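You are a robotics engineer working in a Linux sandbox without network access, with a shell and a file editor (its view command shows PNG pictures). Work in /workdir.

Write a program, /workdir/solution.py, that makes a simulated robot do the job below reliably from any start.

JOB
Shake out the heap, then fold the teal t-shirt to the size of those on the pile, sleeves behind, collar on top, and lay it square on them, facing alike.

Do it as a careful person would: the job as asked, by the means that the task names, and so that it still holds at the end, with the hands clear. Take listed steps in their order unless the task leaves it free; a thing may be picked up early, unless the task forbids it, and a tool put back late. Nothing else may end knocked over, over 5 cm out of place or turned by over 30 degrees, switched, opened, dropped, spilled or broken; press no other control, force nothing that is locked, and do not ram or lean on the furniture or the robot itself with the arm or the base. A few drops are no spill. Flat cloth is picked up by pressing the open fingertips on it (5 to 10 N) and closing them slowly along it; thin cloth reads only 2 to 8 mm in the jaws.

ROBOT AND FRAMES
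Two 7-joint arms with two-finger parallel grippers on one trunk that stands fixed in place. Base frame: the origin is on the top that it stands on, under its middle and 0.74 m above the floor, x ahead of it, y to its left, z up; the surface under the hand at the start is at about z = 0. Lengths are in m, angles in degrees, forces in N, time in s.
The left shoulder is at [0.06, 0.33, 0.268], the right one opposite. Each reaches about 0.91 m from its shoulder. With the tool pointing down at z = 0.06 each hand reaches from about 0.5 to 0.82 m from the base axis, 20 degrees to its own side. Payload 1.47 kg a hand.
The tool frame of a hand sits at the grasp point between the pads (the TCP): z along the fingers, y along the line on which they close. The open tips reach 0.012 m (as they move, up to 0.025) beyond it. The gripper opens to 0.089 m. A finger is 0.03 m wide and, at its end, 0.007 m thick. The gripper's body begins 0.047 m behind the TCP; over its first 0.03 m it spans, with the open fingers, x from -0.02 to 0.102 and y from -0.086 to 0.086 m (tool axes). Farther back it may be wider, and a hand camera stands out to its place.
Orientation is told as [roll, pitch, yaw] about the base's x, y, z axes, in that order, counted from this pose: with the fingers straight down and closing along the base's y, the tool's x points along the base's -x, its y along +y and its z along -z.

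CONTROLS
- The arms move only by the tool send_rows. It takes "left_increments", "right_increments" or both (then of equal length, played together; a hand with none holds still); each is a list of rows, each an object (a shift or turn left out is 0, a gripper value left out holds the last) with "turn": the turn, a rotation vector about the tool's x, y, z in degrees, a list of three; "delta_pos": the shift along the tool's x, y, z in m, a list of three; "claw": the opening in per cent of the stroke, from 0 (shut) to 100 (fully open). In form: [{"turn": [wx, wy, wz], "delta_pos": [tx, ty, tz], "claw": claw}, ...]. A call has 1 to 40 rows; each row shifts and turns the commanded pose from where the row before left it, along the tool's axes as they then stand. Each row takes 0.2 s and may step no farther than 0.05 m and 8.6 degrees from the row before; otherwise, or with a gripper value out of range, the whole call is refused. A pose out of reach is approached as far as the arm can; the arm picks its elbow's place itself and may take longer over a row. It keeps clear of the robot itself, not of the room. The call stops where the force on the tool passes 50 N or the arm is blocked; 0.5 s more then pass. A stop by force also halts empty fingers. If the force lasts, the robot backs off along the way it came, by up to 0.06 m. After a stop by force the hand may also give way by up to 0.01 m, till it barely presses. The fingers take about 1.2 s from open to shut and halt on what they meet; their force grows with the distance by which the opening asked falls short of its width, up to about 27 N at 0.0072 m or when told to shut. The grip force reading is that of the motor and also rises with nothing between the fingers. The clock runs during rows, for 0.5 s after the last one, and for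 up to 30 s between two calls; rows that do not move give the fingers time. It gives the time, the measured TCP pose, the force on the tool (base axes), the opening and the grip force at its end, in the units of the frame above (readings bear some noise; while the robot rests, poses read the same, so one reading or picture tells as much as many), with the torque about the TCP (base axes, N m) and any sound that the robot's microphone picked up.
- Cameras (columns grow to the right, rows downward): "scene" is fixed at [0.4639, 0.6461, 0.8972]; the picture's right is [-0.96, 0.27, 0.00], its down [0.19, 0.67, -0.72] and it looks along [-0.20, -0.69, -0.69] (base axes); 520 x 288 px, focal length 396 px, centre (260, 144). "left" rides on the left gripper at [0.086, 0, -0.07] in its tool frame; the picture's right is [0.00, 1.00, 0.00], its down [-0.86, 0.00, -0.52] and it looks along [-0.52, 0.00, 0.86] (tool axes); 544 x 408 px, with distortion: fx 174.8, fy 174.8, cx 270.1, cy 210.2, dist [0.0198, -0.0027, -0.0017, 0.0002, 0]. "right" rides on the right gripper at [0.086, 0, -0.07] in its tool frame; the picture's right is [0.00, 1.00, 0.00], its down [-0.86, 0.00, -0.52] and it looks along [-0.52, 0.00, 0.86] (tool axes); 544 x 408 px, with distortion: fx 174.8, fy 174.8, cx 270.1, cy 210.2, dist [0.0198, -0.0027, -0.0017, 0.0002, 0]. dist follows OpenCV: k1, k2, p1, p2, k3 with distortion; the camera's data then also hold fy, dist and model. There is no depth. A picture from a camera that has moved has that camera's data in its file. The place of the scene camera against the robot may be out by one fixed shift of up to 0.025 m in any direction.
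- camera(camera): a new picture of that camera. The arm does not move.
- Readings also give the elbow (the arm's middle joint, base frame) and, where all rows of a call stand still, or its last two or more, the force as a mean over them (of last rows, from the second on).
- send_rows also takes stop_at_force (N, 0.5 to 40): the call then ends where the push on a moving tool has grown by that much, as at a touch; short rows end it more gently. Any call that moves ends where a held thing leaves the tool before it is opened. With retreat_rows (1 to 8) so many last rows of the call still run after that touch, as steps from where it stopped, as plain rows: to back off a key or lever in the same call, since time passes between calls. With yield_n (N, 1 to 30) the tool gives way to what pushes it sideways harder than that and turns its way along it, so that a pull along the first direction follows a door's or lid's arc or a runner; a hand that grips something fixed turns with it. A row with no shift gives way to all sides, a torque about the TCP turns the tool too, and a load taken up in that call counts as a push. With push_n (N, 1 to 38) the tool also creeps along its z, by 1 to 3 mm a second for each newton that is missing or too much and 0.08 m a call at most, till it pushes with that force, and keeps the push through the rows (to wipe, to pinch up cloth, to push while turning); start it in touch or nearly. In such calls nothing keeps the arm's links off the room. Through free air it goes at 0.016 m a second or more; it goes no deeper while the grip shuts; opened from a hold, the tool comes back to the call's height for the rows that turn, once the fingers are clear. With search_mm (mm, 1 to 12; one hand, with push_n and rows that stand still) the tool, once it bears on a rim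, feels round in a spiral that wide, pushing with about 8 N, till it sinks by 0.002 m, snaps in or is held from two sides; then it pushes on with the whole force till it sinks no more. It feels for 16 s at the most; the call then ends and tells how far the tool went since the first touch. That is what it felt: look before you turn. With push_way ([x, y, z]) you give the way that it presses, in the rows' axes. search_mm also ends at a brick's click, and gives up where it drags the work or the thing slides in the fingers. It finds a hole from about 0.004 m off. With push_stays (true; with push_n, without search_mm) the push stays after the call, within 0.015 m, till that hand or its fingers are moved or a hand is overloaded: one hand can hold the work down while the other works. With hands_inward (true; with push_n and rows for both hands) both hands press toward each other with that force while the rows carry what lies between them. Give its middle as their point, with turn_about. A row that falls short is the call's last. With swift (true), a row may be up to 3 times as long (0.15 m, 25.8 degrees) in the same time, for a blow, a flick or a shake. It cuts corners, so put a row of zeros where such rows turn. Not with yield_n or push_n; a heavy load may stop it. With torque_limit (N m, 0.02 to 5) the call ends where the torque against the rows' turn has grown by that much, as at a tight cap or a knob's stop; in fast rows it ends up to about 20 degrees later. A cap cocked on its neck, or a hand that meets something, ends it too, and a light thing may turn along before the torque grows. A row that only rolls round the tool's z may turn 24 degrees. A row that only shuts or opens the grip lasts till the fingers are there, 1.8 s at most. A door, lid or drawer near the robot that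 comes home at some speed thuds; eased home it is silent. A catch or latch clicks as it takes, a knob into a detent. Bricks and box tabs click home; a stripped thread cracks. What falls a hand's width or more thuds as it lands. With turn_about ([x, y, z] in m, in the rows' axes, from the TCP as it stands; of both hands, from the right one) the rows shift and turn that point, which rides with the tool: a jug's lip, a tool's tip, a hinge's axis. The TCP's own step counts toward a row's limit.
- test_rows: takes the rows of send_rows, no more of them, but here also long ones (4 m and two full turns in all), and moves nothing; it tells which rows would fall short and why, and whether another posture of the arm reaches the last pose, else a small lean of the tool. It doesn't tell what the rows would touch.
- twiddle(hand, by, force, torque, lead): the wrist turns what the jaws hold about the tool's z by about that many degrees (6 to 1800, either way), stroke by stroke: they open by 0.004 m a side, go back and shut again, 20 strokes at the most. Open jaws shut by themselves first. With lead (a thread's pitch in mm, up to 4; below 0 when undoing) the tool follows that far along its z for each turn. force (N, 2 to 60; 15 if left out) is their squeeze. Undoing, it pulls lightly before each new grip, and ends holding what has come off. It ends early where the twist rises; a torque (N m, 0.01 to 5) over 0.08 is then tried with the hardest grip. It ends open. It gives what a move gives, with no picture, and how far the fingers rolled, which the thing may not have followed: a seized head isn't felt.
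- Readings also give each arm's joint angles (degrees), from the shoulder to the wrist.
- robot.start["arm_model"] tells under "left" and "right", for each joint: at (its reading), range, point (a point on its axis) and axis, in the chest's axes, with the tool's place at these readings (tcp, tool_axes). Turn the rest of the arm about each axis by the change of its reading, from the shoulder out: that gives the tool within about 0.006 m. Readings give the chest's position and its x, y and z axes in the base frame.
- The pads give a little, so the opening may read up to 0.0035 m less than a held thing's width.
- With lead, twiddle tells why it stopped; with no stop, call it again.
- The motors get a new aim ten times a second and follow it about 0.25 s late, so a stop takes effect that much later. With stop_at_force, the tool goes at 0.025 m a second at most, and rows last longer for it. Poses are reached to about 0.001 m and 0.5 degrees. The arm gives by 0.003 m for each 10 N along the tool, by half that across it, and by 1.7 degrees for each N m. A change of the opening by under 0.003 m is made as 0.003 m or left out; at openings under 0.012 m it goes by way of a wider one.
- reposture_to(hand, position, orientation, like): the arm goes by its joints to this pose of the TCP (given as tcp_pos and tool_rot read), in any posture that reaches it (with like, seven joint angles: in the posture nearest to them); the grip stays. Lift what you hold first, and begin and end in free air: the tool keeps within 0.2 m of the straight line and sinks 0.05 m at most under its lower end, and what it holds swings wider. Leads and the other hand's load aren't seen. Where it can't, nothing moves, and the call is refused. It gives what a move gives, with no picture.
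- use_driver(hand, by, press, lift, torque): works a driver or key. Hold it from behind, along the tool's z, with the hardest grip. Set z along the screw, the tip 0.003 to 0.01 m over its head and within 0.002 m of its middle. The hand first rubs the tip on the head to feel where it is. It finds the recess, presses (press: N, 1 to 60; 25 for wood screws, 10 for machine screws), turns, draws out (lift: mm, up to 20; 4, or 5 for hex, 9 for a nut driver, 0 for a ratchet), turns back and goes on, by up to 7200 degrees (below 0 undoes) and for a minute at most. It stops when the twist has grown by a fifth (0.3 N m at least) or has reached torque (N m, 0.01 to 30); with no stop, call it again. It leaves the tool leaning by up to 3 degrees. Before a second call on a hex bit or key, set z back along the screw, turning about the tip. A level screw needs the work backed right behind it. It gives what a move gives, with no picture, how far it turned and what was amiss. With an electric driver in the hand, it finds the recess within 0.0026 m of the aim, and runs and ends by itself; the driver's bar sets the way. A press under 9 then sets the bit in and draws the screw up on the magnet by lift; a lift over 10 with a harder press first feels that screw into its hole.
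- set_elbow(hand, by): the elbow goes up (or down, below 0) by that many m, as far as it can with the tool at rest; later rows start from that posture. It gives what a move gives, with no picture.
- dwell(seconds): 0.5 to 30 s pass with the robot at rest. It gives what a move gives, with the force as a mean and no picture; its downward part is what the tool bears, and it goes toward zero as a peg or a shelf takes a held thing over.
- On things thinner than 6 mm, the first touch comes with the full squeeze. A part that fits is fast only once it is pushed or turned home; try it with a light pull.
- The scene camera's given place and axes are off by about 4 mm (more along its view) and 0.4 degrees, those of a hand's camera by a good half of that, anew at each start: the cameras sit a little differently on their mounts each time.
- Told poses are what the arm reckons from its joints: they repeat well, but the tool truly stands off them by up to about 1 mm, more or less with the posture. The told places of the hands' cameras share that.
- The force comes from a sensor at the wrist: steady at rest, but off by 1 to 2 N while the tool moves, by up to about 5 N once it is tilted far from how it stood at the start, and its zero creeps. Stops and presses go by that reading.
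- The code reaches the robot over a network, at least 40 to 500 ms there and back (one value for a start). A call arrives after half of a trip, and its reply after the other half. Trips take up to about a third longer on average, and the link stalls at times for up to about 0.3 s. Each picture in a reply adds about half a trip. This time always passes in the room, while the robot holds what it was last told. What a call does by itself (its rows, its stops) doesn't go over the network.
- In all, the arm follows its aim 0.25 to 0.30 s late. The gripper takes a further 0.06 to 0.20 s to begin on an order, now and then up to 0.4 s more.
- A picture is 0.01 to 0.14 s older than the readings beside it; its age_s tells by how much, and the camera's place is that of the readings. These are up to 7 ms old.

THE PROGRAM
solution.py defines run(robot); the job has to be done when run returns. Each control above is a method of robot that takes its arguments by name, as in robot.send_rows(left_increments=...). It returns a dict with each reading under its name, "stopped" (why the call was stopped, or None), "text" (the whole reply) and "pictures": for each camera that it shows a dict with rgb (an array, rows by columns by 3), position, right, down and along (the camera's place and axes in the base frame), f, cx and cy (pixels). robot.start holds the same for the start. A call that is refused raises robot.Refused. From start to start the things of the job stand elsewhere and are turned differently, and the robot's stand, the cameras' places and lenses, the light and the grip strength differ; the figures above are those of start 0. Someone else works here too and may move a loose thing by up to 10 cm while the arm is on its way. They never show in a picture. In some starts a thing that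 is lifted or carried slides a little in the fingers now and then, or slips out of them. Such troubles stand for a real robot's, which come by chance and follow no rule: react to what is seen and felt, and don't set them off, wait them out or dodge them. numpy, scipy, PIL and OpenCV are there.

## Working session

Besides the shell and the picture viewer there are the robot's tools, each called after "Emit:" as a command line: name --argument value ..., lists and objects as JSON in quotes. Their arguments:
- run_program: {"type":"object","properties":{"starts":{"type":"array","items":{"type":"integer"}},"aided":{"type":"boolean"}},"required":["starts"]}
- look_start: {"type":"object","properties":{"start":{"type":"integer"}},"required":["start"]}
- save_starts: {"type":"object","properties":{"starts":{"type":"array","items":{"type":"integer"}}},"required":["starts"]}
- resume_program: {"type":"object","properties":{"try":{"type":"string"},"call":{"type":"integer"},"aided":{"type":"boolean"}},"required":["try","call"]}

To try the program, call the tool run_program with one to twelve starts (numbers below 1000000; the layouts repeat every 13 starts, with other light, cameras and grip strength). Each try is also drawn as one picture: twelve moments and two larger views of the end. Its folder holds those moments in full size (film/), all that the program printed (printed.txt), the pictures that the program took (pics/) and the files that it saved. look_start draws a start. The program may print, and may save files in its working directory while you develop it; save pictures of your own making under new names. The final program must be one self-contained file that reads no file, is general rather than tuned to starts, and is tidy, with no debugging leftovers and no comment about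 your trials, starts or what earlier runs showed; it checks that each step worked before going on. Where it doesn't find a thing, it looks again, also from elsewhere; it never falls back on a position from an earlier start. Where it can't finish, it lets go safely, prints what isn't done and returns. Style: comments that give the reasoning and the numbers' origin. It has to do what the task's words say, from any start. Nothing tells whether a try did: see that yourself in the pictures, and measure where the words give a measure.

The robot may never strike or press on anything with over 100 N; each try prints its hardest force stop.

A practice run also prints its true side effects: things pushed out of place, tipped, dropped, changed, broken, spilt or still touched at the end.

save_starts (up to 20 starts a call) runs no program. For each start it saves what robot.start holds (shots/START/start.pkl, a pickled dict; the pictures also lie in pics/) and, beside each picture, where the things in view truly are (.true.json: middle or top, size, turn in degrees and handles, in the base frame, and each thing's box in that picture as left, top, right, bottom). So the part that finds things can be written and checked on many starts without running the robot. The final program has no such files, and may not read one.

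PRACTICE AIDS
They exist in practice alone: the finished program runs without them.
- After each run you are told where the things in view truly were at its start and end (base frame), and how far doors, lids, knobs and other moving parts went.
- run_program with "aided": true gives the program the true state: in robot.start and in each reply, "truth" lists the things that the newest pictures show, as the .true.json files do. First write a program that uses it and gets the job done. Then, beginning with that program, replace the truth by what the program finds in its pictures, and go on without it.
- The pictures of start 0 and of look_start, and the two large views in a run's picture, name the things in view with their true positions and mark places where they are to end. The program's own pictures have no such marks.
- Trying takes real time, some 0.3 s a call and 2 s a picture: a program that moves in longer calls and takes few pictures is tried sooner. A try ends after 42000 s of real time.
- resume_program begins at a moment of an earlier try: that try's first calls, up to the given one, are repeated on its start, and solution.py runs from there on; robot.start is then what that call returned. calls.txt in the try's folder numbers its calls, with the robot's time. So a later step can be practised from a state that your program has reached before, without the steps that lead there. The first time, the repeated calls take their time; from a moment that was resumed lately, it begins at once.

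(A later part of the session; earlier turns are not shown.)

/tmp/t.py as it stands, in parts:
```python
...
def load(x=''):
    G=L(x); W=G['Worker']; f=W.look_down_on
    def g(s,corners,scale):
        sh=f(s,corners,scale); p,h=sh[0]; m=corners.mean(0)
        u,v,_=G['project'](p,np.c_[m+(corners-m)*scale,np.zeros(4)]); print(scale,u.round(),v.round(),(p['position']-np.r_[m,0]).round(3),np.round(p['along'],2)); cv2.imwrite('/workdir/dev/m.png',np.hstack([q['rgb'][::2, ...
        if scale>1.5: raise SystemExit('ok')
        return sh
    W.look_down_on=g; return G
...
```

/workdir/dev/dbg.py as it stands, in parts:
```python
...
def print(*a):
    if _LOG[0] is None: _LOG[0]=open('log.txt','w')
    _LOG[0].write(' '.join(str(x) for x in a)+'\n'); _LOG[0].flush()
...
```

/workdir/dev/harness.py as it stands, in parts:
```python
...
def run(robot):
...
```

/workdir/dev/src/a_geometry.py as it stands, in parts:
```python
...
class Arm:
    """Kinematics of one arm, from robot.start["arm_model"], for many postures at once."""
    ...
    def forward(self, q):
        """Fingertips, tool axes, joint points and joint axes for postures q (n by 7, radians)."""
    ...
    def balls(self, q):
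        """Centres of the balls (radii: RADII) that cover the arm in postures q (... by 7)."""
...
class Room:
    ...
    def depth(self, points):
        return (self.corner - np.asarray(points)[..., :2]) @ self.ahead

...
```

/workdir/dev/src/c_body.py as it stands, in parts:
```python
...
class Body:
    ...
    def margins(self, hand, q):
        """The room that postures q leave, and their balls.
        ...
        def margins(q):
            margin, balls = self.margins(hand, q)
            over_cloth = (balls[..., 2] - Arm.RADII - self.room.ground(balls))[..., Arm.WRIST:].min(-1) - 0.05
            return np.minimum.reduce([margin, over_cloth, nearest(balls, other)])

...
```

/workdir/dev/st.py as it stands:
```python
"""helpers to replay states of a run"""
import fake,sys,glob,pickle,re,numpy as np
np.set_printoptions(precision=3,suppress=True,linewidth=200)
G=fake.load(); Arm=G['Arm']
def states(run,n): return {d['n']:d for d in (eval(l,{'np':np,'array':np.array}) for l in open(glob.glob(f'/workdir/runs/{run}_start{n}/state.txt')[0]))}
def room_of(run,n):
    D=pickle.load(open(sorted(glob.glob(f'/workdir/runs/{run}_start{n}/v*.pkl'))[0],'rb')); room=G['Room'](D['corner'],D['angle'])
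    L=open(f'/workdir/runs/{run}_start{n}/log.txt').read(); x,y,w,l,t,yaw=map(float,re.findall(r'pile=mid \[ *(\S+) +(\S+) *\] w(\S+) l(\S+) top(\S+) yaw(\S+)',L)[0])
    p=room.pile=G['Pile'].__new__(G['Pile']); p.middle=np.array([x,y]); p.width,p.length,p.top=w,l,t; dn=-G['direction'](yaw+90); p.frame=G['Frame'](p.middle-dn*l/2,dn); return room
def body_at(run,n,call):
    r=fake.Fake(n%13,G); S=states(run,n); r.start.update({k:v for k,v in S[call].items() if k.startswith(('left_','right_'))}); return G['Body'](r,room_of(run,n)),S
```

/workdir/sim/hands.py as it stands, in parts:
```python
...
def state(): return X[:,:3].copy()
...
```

```bash
cd /workdir/dev && python3 - <<'E'
from st import *
out=pickle.load(open('/tmp/rep.pkl','rb'))
for r,n,h,a,l,e,dt,o in out:
    if l[5]<31: print(r,n,h[0],a.round().astype(int),l.round().astype(int),(e-l).round().astype(int),round(dt,1))
b,S=body_at('018',72,307); room=b.room
print(S[308]['kw'], S[308]['right_tcp_pos'],S[308]['right_tool_rot'])
q=np.radians(S[308]['kw']['like']); m,B=b.margins('right',q); print(m, b.arms['right'].forward(q[None])[1][0], np.degrees(b.arms['right'].limits).T)
print([ (room.depth(a.base).round(3),room.run(a.base).round(3)) for a in b.arms.values()])
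E
```

```text
010_start12 76 l [ 17 -12   9 146  19  57 -59] [  9  23  40 120  11  30 -68] [-1  0  1  0  0  0  0] 1.7
010_start4 95 l [ 26 -46   0 148  14  74 -75] [ 29   1   0 141 -41  30 -90] [-2  0  2  0  0  0  0] 5.5
011_start0 59 l [ 27 -41  -1 145  14  72 -77] [ 21   2   0 139  13  30 135] [-4  0  4  0 -1  0  1] 7.1
011_start1 65 r [ 68  26  -2  70   1  84 154] [ 85  34 -40 108  48  28 141] [-1 -1  1  0 -1  0  0] 2.2
011_start2 85 r [ 21 -54  -1 151  13  78 -72] [ 10  -9   0 152  42  31 -93] [ 1  0 -2  0 -1  0  0] 1.8
014_start32 53 r [ 53 -27   0 131   0  76 131] [ 21  -1   0 141  14  30 133] [ 3  0 -3  0  0  0  0] 3.7
014_start37 144 l [  0 -20   0 145   0  55 -32] [ 47 -54  21 155  13  16 -39] [ 1  0 -1  0 -2  0  2] 3.5
014_start37 145 l [ 48 -53  20 155  10  16 -38] [ 62 -68  21 164  13  21 -39] [0 0 0 0 0 0 1] 1.0
015_start47 49 r [-14 -40  -1 158  -1  62 -50] [ 16  -2   0 144  10  28 150] [-5  0  5  0  0  0  0] 5.5
015_start47 204 l [ 27 -41   0 145  13  70 -69] [ 20   1   0 141 -41  29 -92] [0 0 0 0 0 0 0] 3.9
017_start50 103 l [ 39 -14  -7 151  -1  52 -27] [ 30   1   0 140 -41  30 -92] [ 8  0 -8  0  0  0  0] 2.1
017_start53 64 l [-26 -43   0 141   0  82  66] [   7   -5    0  146  -13   29 -137] [ 1  0 -1  0  0  0  0] 4.9
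017_start60 50 r [ 63 -30   2 138 -13  66  72] [ 18  -4   0 146   8  27 154] [ 5  0 -6  0 -1  0  0] 4.5
018_start66 65 l [-26 -43   0 141   0  82  66] [  10   -5    0  146  -12   28 -141] [ 3  0 -4  0  0  0  0] 5.0
018_start66 345 l [ -62  -30   -3  140   26   80 -114] [ -28    5    0  135   -9   29 -150] [-4  0  4  0 -1  0  1] 4.2
018_start68 133 r [ 47 -24   3 128   1  75 129] [ 28   5   0 135  12  30 141] [ 7  0 -7  0  1  0  0] 4.7
018_start70 196 r [-15 -88  34 145  46 115 -68] [-16  -6  60 143  -1  24 -25] [ 1  0 -1  0  0  0  0] 2.7
018_start70 197 r [-15  -6  59 143  -1  24 -25] [  1  -6  58 143  -1  24   4] [0 0 0 0 0 0 0] 1.4
018_start72 140 l [-44 -20  -1 145  -1  55 -48] [-18   1   0 142  41  24 103] [-9  0  9  0  0  0  0] 3.7
018_start72 308 r [  6 -24   9 148  -2  59  53] [  0 -66   9 157 -20  21  55] [  62   26  -17  -20  118  -79 -118] 3.1
018_start72 424 r [  7 -24   9 148  -2  59  54] [  0 -66   9 157 -20  21  55] [  61   26  -17  -20  117  -78 -115] 3.2
018_start73 105 l [ 45 -26  -1 130   0  76 132] [ 37   9   0 131 -39  29 -98] [ 1  0 -2  0  0  0  0] 7.5
{'hand': 'right', 'position': [0.41542391533786666, -0.2864653678745814, 0.4835086191929841], 'like': [-0.4625570316538173, -65.53171871553043, 8.613994005744846, 156.78450151080037, -20.38102215356245, 20.777413556942495, 54.827005359065645], 'orientation': [-49.450275094746495, 58.81759812525166, 118.87521456939444]} [0.4325, -0.2731, 0.4979] [-60.6, 58.7, 111.7]
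0.029150429004549228 [[ 0.25  -0.256  0.934]
 [-0.453 -0.883 -0.12 ]
 [ 0.855 -0.393 -0.337]] [[-175. -116. -175.   -3. -175.  -95. -175.]
 [ 175.  118.  175.  181.  175.  178.  175.]]
[(np.float64(0.487), np.float64(0.403)), (np.float64(0.464), np.float64(1.063))]
```

```bash
cd /workdir/dev && python3 - <<'E'
from st import *
out=pickle.load(open('/tmp/rep.pkl','rb'))
b,S=body_at('018',72,305)
rows=[]
for r,n,h,a,l,e,dt,o in out:
    tip,tool=[x[0] for x in b.arms[h].forward(np.radians(l)[None])[:2]]
    rows.append((np.degrees(np.arccos(-tool[2,2])),tip[2]))
rows=np.array(rows); print(np.percentile(rows,[50,90,99,99.7,100],axis=0))
for (r,n,h,a,l,e,dt,o),(t,z) in zip(out,rows):
    if t>52 or z>.42: print(r,n,h[0],l.round().astype(int),'tilt %d z %.2f'%(t,z),'err',np.abs(e-l).max().round())
E
```

```text
[[  nan 0.187]
 [  nan 0.275]
 [  nan 0.275]
 [  nan 0.278]
 [  nan 0.621]]
010_start12 86 l [-130   10   68  149   18   78 -154] tilt 56 z 0.08 err 4.0
010_start12 87 l [ -92   -7   38  159   21   82 -124] tilt 55 z 0.08 err 5.0
012_start11 2 l [ 85 -22   0 143 -76  93 -57] tilt 79 z 0.36 err 3.0
012_start11 4 l [ 88  -6   0 128 -88  74 -59] tilt 79 z 0.36 err 6.0
012_start11 8 r [ 77 -11   0 141 -49 117 -36] tilt 80 z 0.30 err 3.0
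012_start11 12 r [-100  -13    0  135   68  105   53] tilt 80 z 0.36 err 3.0
013_start23 52 l [ -4  -6  42 154 -20  81  27] tilt 54 z 0.09 err 0.0
014_start30 214 l [ 28   0 -28 146  32  82 -10] tilt 54 z 0.10 err 1.0
014_start31 145 r [ 50  27   3 109  31 110  -1] tilt 73 z 0.17 err 1.0
014_start31 146 r [ 34  24  24 131  37 122 -32] tilt 104 z 0.25 err 1.0
014_start35 140 r [  -9    2   41  144   23   84 -122] tilt 53 z 0.10 err 3.0
014_start35 141 r [  3   6  45 141  26  80 -84] tilt 52 z 0.10 err 1.0
014_start37 144 l [ 47 -54  21 155  13  16 -39] tilt 61 z 0.42 err 2.0
014_start37 145 l [ 62 -68  21 164  13  21 -39] tilt 61 z 0.39 err 1.0
014_start37 148 l [114 -51   1 120 -50  68  26] tilt 66 z 0.62 err 138.0
014_start37 149 l [ 87 -74   1 153 -50  60  23] tilt 63 z 0.46 err 112.0
017_start55 225 l [ 28  -5 -25 151  20  86   2] tilt 56 z 0.11 err 3.0
018_start68 206 l [ 44   2 -32 152  29  80 -54] tilt 57 z 0.08 err 8.0
018_start68 207 l [ 60   5 -35 147  36  83 -35] tilt 58 z 0.09 err 1.0
018_start70 13 r [  18    0   25  140  -40  109 -117] tilt 77 z 0.22 err 3.0
018_start70 14 r [ 33   6  20 144 -40 118 -89] tilt 92 z 0.24 err 2.0
018_start72 308 r [  0 -66   9 157 -20  21  55] tilt 70 z 0.47 err 118.0
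018_start72 424 r [  0 -66   9 157 -20  21  55] tilt 70 z 0.47 err 117.0<stdin>:7: RuntimeWarning: invalid value encountered in arccos
```

```bash
cd /workdir/dev && python3 - <<'E'
from st import *
b,S=body_at('018',72,305)
rows=[]
for f in sorted(glob.glob('/workdir/runs/01*/state.txt')):
    for l in open(f):
        try: d=eval(l,{'np':np,'array':np.array})
        except Exception: continue
        for h in G['HANDS']:
            if h+'_increments' not in d.get('kw',{}): continue
            arm=b.arms[h]; q=np.radians(d[h+'_joint angles']); B=arm.balls(q); tip=arm.forward(q[None])[0][0]
            g=(G['from_segment'](B,[*arm.base,0],[*arm.base,.3])-.068-Arm.RADII)[Arm.WRIST:]
            bad=[str(v)[:90] for k,v in d.items() if k.startswith(h+' hand out') and "body" in str(v)]
            rows.append((g.min(),g.argmin()+Arm.WRIST,np.linalg.norm(tip[:2]-arm.base),tip[2],np.linalg.norm(tip[:2]),f.split('/')[-2],d['n'],h[0],bad))
rows.sort(key=lambda r:r[2])
seen=set()
for r in rows:
    if (r[2]<.118 and (r[5],round(r[2],2)) not in seen) or r[-1]: seen.add((r[5],round(r[2],2))); print('g %.3f ball %d tip r %.3f z %.3f post %.3f'%r[:5],*r[5:])
E
```

```text
g 0.033 ball 26 tip r 0.088 z 0.350 post 0.256 010_start6 119 l []
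g 0.034 ball 26 tip r 0.089 z 0.350 post 0.255 011_start6 113 l []
g 0.027 ball 26 tip r 0.089 z 0.335 post 0.257 018_start63 388 r []
g 0.022 ball 26 tip r 0.089 z 0.020 post 0.361 018_start72 500 l ["row 28 (row 28: the arm would meet the robot's body; short by 0.007 m and 2.0 degrees)"]
g 0.027 ball 26 tip r 0.090 z 0.334 post 0.254 014_start32 41 l []
g 0.028 ball 26 tip r 0.090 z 0.334 post 0.259 018_start71 29 l []
g 0.037 ball 26 tip r 0.090 z 0.350 post 0.267 010_start10 141 l []
g 0.030 ball 26 tip r 0.091 z 0.335 post 0.254 013_start19 207 l []
g 0.034 ball 26 tip r 0.091 z 0.350 post 0.267 011_start10 54 l []
g 0.026 ball 26 tip r 0.092 z 0.334 post 0.255 017_start50 89 r []
g 0.035 ball 26 tip r 0.093 z 0.350 post 0.254 011_start11 51 r []
g 0.023 ball 26 tip r 0.094 z 0.349 post 0.268 010_start3 114 l []
g 0.028 ball 26 tip r 0.094 z 0.336 post 0.268 013_start16 43 l []
g 0.023 ball 26 tip r 0.094 z 0.335 post 0.268 017_start55 94 l []
g 0.023 ball 26 tip r 0.094 z 0.334 post 0.264 013_start23 90 l []
g 0.027 ball 26 tip r 0.094 z 0.335 post 0.269 014_start29 64 l []
g 0.029 ball 26 tip r 0.095 z 0.335 post 0.259 014_start30 230 r []
g 0.021 ball 26 tip r 0.095 z 0.087 post 0.393 018_start72 94 l ["row 1 (row 1: the arm would meet the robot's body; short by 0.031 m and 0.0 degrees)"]
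g 0.029 ball 26 tip r 0.095 z 0.335 post 0.259 017_start56 54 r []
g 0.027 ball 26 tip r 0.095 z 0.336 post 0.261 015_start43 27 r []
g 0.039 ball 26 tip r 0.096 z 0.350 post 0.249 010_start6 121 l []
g 0.031 ball 26 tip r 0.096 z 0.335 post 0.261 013_start25 27 l []
g 0.031 ball 26 tip r 0.096 z 0.335 post 0.267 017_start52 131 r []
g 0.038 ball 26 tip r 0.096 z 0.350 post 0.267 010_start0 29 r []
g 0.040 ball 26 tip r 0.096 z 0.350 post 0.249 011_start6 115 l []
g 0.039 ball 26 tip r 0.096 z 0.350 post 0.259 010_start4 133 r []
g 0.034 ball 26 tip r 0.096 z 0.335 post 0.248 014_start32 42 l []
g 0.031 ball 26 tip r 0.097 z 0.349 post 0.260 011_start9 75 l []
g 0.035 ball 26 tip r 0.097 z 0.335 post 0.251 017_start58 92 l []
g 0.039 ball 26 tip r 0.097 z 0.350 post 0.264 010_start12 27 l []
g 0.034 ball 26 tip r 0.097 z 0.334 post 0.250 018_start63 390 r []
g 0.032 ball 26 tip r 0.097 z 0.335 post 0.267 018_start65 28 r []
g 0.025 ball 26 tip r 0.097 z 0.334 post 0.268 013_start13 109 r []
g 0.036 ball 26 tip r 0.097 z 0.349 post 0.265 011_start12 123 l []
g 0.031 ball 26 tip r 0.097 z 0.334 post 0.253 018_start71 54 l []
g 0.028 ball 26 tip r 0.097 z 0.334 post 0.269 015_start39 83 r []
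g 0.043 ball 26 tip r 0.097 z 0.349 post 0.261 010_start10 143 l []
g 0.039 ball 26 tip r 0.097 z 0.351 post 0.261 011_start10 55 l []
g 0.032 ball 26 tip r 0.098 z 0.335 post 0.247 015_start45 40 l []
g 0.031 ball 26 tip r 0.098 z 0.350 post 0.259 010_start9 27 l []
g 0.023 ball 26 tip r 0.099 z 0.312 post 0.250 017_start50 92 r []
g 0.028 ball 26 tip r 0.099 z 0.334 post 0.259 014_start35 27 l []
g 0.037 ball 26 tip r 0.099 z 0.335 post 0.248 013_start19 209 l []
g 0.031 ball 26 tip r 0.099 z 0.335 post 0.263 014_start36 54 l []
g 0.040 ball 26 tip r 0.099 z 0.349 post 0.248 011_start11 53 r []
g 0.035 ball 26 tip r 0.100 z 0.335 post 0.258 015_start38 27 l []
g 0.033 ball 26 tip r 0.100 z 0.335 post 0.262 018_start68 121 l []
g 0.023 ball 26 tip r 0.100 z 0.097 post 0.393 018_start72 85 l ["row 4 (row 4: the arm would meet the robot's body; short by 0.009 m and 3.0 degrees)"]
g 0.023 ball 26 tip r 0.100 z 0.096 post 0.393 018_start72 87 l ["row 1 (row 1: the arm would meet the robot's body; short by 0.039 m and 2.0 degrees)"]
g 0.032 ball 26 tip r 0.100 z 0.334 post 0.257 013_start17 54 r []
g 0.031 ball 26 tip r 0.100 z 0.335 post 0.261 018_start64 515 l []
g 0.027 ball 21 tip r 0.101 z 0.350 post 0.262 010_start3 115 l []
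g 0.032 ball 26 tip r 0.101 z 0.335 post 0.262 014_start29 65 l []
g 0.029 ball 26 tip r 0.101 z 0.335 post 0.262 017_start55 95 l []
g 0.035 ball 26 tip r 0.101 z 0.335 post 0.262 013_start16 44 l []
g 0.020 ball 26 tip r 0.101 z 0.312 post 0.258 013_start23 93 l []
g 0.035 ball 26 tip r 0.102 z 0.335 post 0.252 014_start30 232 r []
g 0.031 ball 26 tip r 0.102 z 0.335 post 0.255 015_start48 27 l []
g 0.024 ball 26 tip r 0.104 z 0.335 post 0.256 018_start62 65 l []
g 0.030 ball 26 tip r 0.104 z 0.010 post 0.250 011_start8 17 l []
g 0.035 ball 26 tip r 0.105 z 0.334 post 0.249 017_start61 141 l []
g 0.040 ball 26 tip r 0.105 z 0.335 post 0.258 017_start51 27 l []
g 0.034 ball 26 tip r 0.105 z 0.334 post 0.253 014_start35 29 l []
g 0.036 ball 26 tip r 0.105 z 0.335 post 0.259 017_start55 39 l []
g 0.030 ball 26 tip r 0.105 z 0.312 post 0.241 015_start45 43 l []
g 0.034 ball 20 tip r 0.105 z 0.350 post 0.253 010_start9 29 l []
g 0.040 ball 26 tip r 0.105 z 0.335 post 0.256 018_start64 27 l []
g 0.030 ball 26 tip r 0.105 z 0.311 post 0.263 015_start39 59 r []
g 0.037 ball 26 tip r 0.106 z 0.335 post 0.258 014_start29 63 l []
g 0.029 ball 21 tip r 0.106 z 0.350 post 0.257 010_start3 113 l []
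g 0.029 ball 26 tip r 0.106 z 0.312 post 0.258 014_start36 57 l []
g 0.039 ball 26 tip r 0.106 z 0.351 post 0.286 011_start6 89 l []
g 0.038 ball 26 tip r 0.106 z 0.335 post 0.251 013_start17 55 r []
g 0.040 ball 26 tip r 0.107 z 0.334 post 0.256 018_start68 123 l []
g 0.036 ball 26 tip r 0.107 z 0.334 post 0.242 013_start24 27 r []
g 0.040 ball 26 tip r 0.107 z 0.335 post 0.246 018_start69 261 r []
g 0.039 ball 26 tip r 0.107 z 0.335 post 0.257 018_start65 280 r []
g 0.042 ball 26 tip r 0.107 z 0.335 post 0.251 015_start38 29 l []
g 0.043 ball 26 tip r 0.108 z 0.334 post 0.240 018_start63 27 r []
g 0.047 ball 26 tip r 0.108 z 0.350 post 0.255 011_start3 55 l []
g 0.039 ball 26 tip r 0.108 z 0.336 post 0.249 013_start25 106 l []
g 0.048 ball 26 tip r 0.109 z 0.348 post 0.255 010_start0 28 r []
g 0.051 ball 26 tip r 0.109 z 0.349 post 0.238 010_start6 98 l []
g 0.042 ball 26 tip r 0.109 z 0.334 post 0.239 014_start37 186 r []
g 0.038 ball 26 tip r 0.110 z 0.335 post 0.249 015_start48 28 l []
g 0.049 ball 26 tip r 0.110 z 0.350 post 0.251 010_start10 30 l []
g 0.046 ball 26 tip r 0.110 z 0.333 post 0.242 018_start71 28 l []
g 0.041 ball 26 tip r 0.110 z 0.336 post 0.254 015_start42 39 l []
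g 0.029 ball 20 tip r 0.110 z 0.350 post 0.248 011_start9 27 l []
g 0.049 ball 26 tip r 0.110 z 0.349 post 0.251 011_start10 30 l []
g 0.029 ball 26 tip r 0.111 z 0.335 post 0.250 018_start62 66 l []
g 0.037 ball 26 tip r 0.111 z 0.020 post 0.245 010_start8 17 l []
g 0.044 ball 26 tip r 0.111 z 0.334 post 0.252 014_start26 41 r []
g 0.044 ball 26 tip r 0.111 z 0.149 post 0.405 018_start72 78 l []
g 0.039 ball 26 tip r 0.113 z 0.021 post 0.245 011_start8 16 l []
g 0.042 ball 26 tip r 0.113 z 0.335 post 0.243 017_start61 143 l []
g 0.046 ball 26 tip r 0.113 z 0.334 post 0.251 013_start16 42 l []
g 0.055 ball 26 tip r 0.114 z 0.349 post 0.243 010_start4 51 r []
g 0.055 ball 26 tip r 0.115 z 0.348 post 0.235 011_start11 176 r []
g 0.045 ball 26 tip r 0.115 z 0.335 post 0.243 013_start25 108 l []
g 0.053 ball 26 tip r 0.115 z 0.350 post 0.247 011_start10 53 l []
g 0.038 ball 26 tip r 0.115 z 0.312 post 0.250 018_start65 283 r []
g 0.066 ball 26 tip r 0.115 z 0.380 post 0.432 018_start72 163 l []
g 0.050 ball 26 tip r 0.115 z 0.334 post 0.234 018_start63 28 r []
g 0.059 ball 26 tip r 0.115 z 0.350 post 0.232 011_start6 40 l []
g 0.046 ball 26 tip r 0.116 z 0.336 post 0.247 018_start64 291 l []
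g 0.045 ball 26 tip r 0.116 z 0.332 post 0.251 015_start39 82 r []
g 0.049 ball 26 tip r 0.116 z 0.334 post 0.234 014_start37 187 r []
g 0.045 ball 26 tip r 0.116 z 0.336 post 0.250 014_start29 113 l []
g 0.048 ball 26 tip r 0.116 z 0.333 post 0.249 017_start52 57 r []
g 0.055 ball 26 tip r 0.116 z 0.350 post 0.245 010_start10 32 l []
g 0.045 ball 26 tip r 0.116 z 0.331 post 0.241 015_start43 26 r []
g 0.031 ball 20 tip r 0.117 z 0.349 post 0.241 011_start9 28 l []
g 0.048 ball 26 tip r 0.117 z 0.334 post 0.238 018_start69 535 r []
g 0.047 ball 26 tip r 0.117 z 0.335 post 0.247 015_start42 41 l []
g 0.039 ball 26 tip r 0.117 z 0.334 post 0.238 014_start30 45 r []
g 0.046 ball 26 tip r 0.118 z 0.334 post 0.239 017_start61 69 l []
g 0.054 ball 26 tip r 0.118 z 0.348 post 0.248 011_start0 106 r []
g 0.051 ball 26 tip r 0.118 z 0.334 post 0.247 014_start26 43 r []
```

```bash
cd /workdir/dev
R=/workdir/runs/018_start; python3 pk.py -c 6 -p .001 ${R}62/v2[234]_end.pkl ${R}64/v2[012]_end.pkl ${R}67/v5[678]_end.pkl ${R}71/v2[012]_end.pkl ${R}68/v2[567]_end.pkl ${R}65/v4[678]_end.pkl ${R}70/v2[12]_end.pkl ${R}73/v{29,30}_end.pkl ${R}69/v1[89]_end.pkl
```

```text
(no output)
```

View /workdir/dev/m.png

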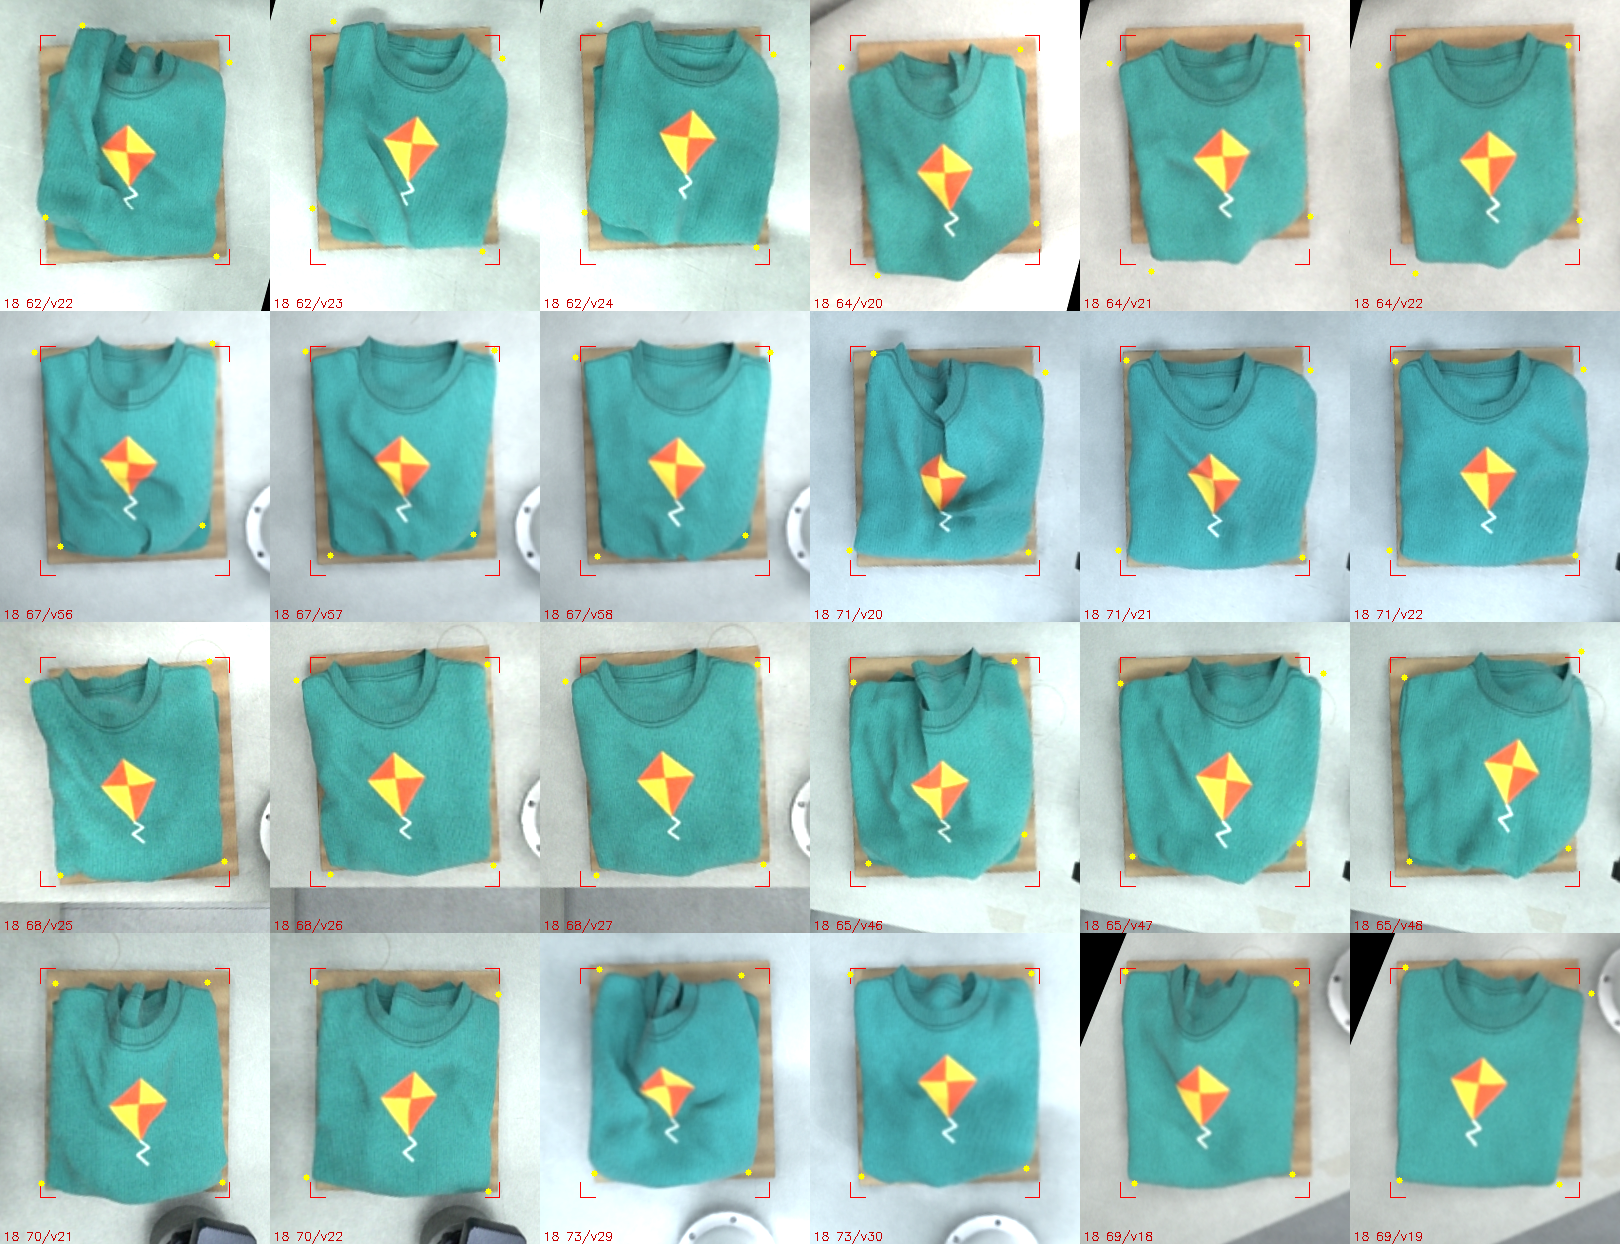

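```bash
cd /workdir/dev && sed -n '/^def own_gripper/,$p' src/b_pictures.py; python3 - <<'E'
from st import *
b,S=body_at('018',72,305); rows=[]
for f in sorted(glob.glob('/workdir/runs/01[3-8]*/state.txt')):
    for l in open(f):
        try: d=eval(l,{'np':np,'array':np.array})
        except Exception: continue
        B={h:b.arms[h].balls(np.radians(d[h+'_joint angles'])) for h in b.arms}
        D=np.linalg.norm(B['left'][:,None]-B['right'],axis=2)-Arm.WIDE_RADII[:,None]-Arm.WIDE_RADII; D[5:,5:]=1
        rows.append((round(float(D.min()),3),*map(int,np.unravel_index(D.argmin(),D.shape)),f.split('/')[-2],d['n']))
print(sorted(rows)[:14])
E
```

```text
def own_gripper(picture, wide_open=False):
    """The pixels of a hand camera's picture that its own gripper covers, generously."""
    mask = np.zeros(picture["rgb"].shape[:2], np.uint8)
    # Outline of the right half, in focal lengths from the picture's centre.
    fingers = ([[0, 0.66], [0.44, 0.66], [0.32, 0.38], [0.36, 0.11], [0.56, 0.11], [0.84, 0.50]] if wide_open
               else [[0, 0.04], [0.31, 0.04], [0.62, 0.50]])
    half = np.array(fingers + [[1.7, 1.0], [1.7, 1.5], [0, 1.5]])
    for side in (1, -1):
        outline = half * [side, 1] * picture["f"] + [picture["cx"], picture["cy"]]
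        cv2.fillPoly(mask, [outline.astype(np.int32)], 1)
    return mask > 0


def sample(picture, image, points, hidden=None):
    """The values of image (same size as the picture) at points, and where they are valid."""
    u, v, seen = project(picture, points)
    u, v = u.astype(np.float32), v.astype(np.float32)
    if hidden is not None:
        seen &= cv2.remap(hidden.astype(np.uint8), u, v, cv2.INTER_NEAREST) == 0
    return cv2.remap(image, u, v, cv2.INTER_LINEAR), seen


def find_room(pictures):
    """The table's place from hand cameras' pictures: the dark joint between top and wall gives
    its back edge, and the steps in brightness at its two ends give the rest."""
    views = []
    for p in pictures:
        grey = cv2.GaussianBlur(p["rgb"].astype(np.float32).mean(2), (0, 0), 1.0)
        views.append((p, np.log(grey + 5), own_gripper(p, True) | (saturation(p["rgb"]) > 0.3)))

    def levels(angle, aheads, lefts):
        a, b = np.meshgrid(aheads, lefts, indexing="ij")
        xy = a[..., None] * direction(angle) + b[..., None] * across(direction(angle))
        points = np.dstack([xy, np.zeros_like(a)])
        return [sample(p, grey, points, hidden) for p, grey, hidden in views]

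    def joint(angle, aheads):
        total, count = 0, 0
        for grey, seen in levels(angle, aheads, np.arange(-0.9, 0.9, 0.02)):
            ridge = np.minimum(grey[:-10], grey[10:]) - grey[5:-5]
            ok = seen[:-10] & seen[10:] & seen[5:-5]
            total, count = total + (np.clip(ridge, 0, 0.3) * ok).sum(1), count + ok.sum(1)
        score = total / (count + 10)
        return score.max(), angle, aheads[5 + score.argmax()]

    aheads = np.arange(0.3, 0.8, 0.004)
    _, angle, _ = max(joint(a, aheads) for a in np.arange(-25, 25.1, 1.5))
    strength, angle, back = max(joint(a, aheads) for a in angle + np.arange(-1, 1.01, 0.25))
    if strength < 0.03:
        raise Failure("the table's back edge was not found")

    lefts = np.arange(-1.3, 1.3, 0.005)
    steps = np.zeros(len(lefts))
    for grey, seen in levels(angle, back - np.arange(0.02, 0.32, 0.01), lefts):
        ok = seen[:, 4:] & seen[:, :-4]
        step = (np.minimum(np.abs(grey[:, 4:] - grey[:, :-4]), 0.15) * ok).sum(0) / (ok.sum(0) + 5)
        steps[2:-2] = np.maximum(steps[2:-2], step)
    span = int(round(Room.LENGTH / 0.005))
    both = ndimage.gaussian_filter1d(steps[span:] + steps[:-span], 1.5)
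    # Both arms stand on the table, 0.33 m to either side.
    both[(lefts[span:] < 0.3) | (lefts[:-span] > -0.3)] = 0
    end = lefts[span + both.argmax()]
    return Room(back * direction(angle) + end * across(direction(angle)), angle)


def saturation(rgb):
    rgb = cv2.blur(rgb, (3, 3)).astype(np.float32)
    return (rgb.max(2) - rgb.min(2)) / (rgb.max(2) + 10)
[(0.003, 16, 1, '014_start33', 170), (0.003, 25, 1, '018_start70', 257), (0.004, 1, 16, '017_start53', 44), (0.004, 16, 1, '014_start33', 169), (0.005, 25, 1, '018_start70', 256), (0.006, 1, 14, '017_start57', 189), (0.006, 1, 22, '018_start66', 45), (0.006, 2, 10, '013_start14', 74), (0.006, 14, 1, '018_start66', 163), (0.006, 24, 1, '018_start70', 253), (0.007, 1, 14, '017_start57', 188), (0.007, 2, 10, '013_start14', 75), (0.007, 2, 21, '017_start57', 120), (0.007, 14, 1, '018_start66', 167)]
```

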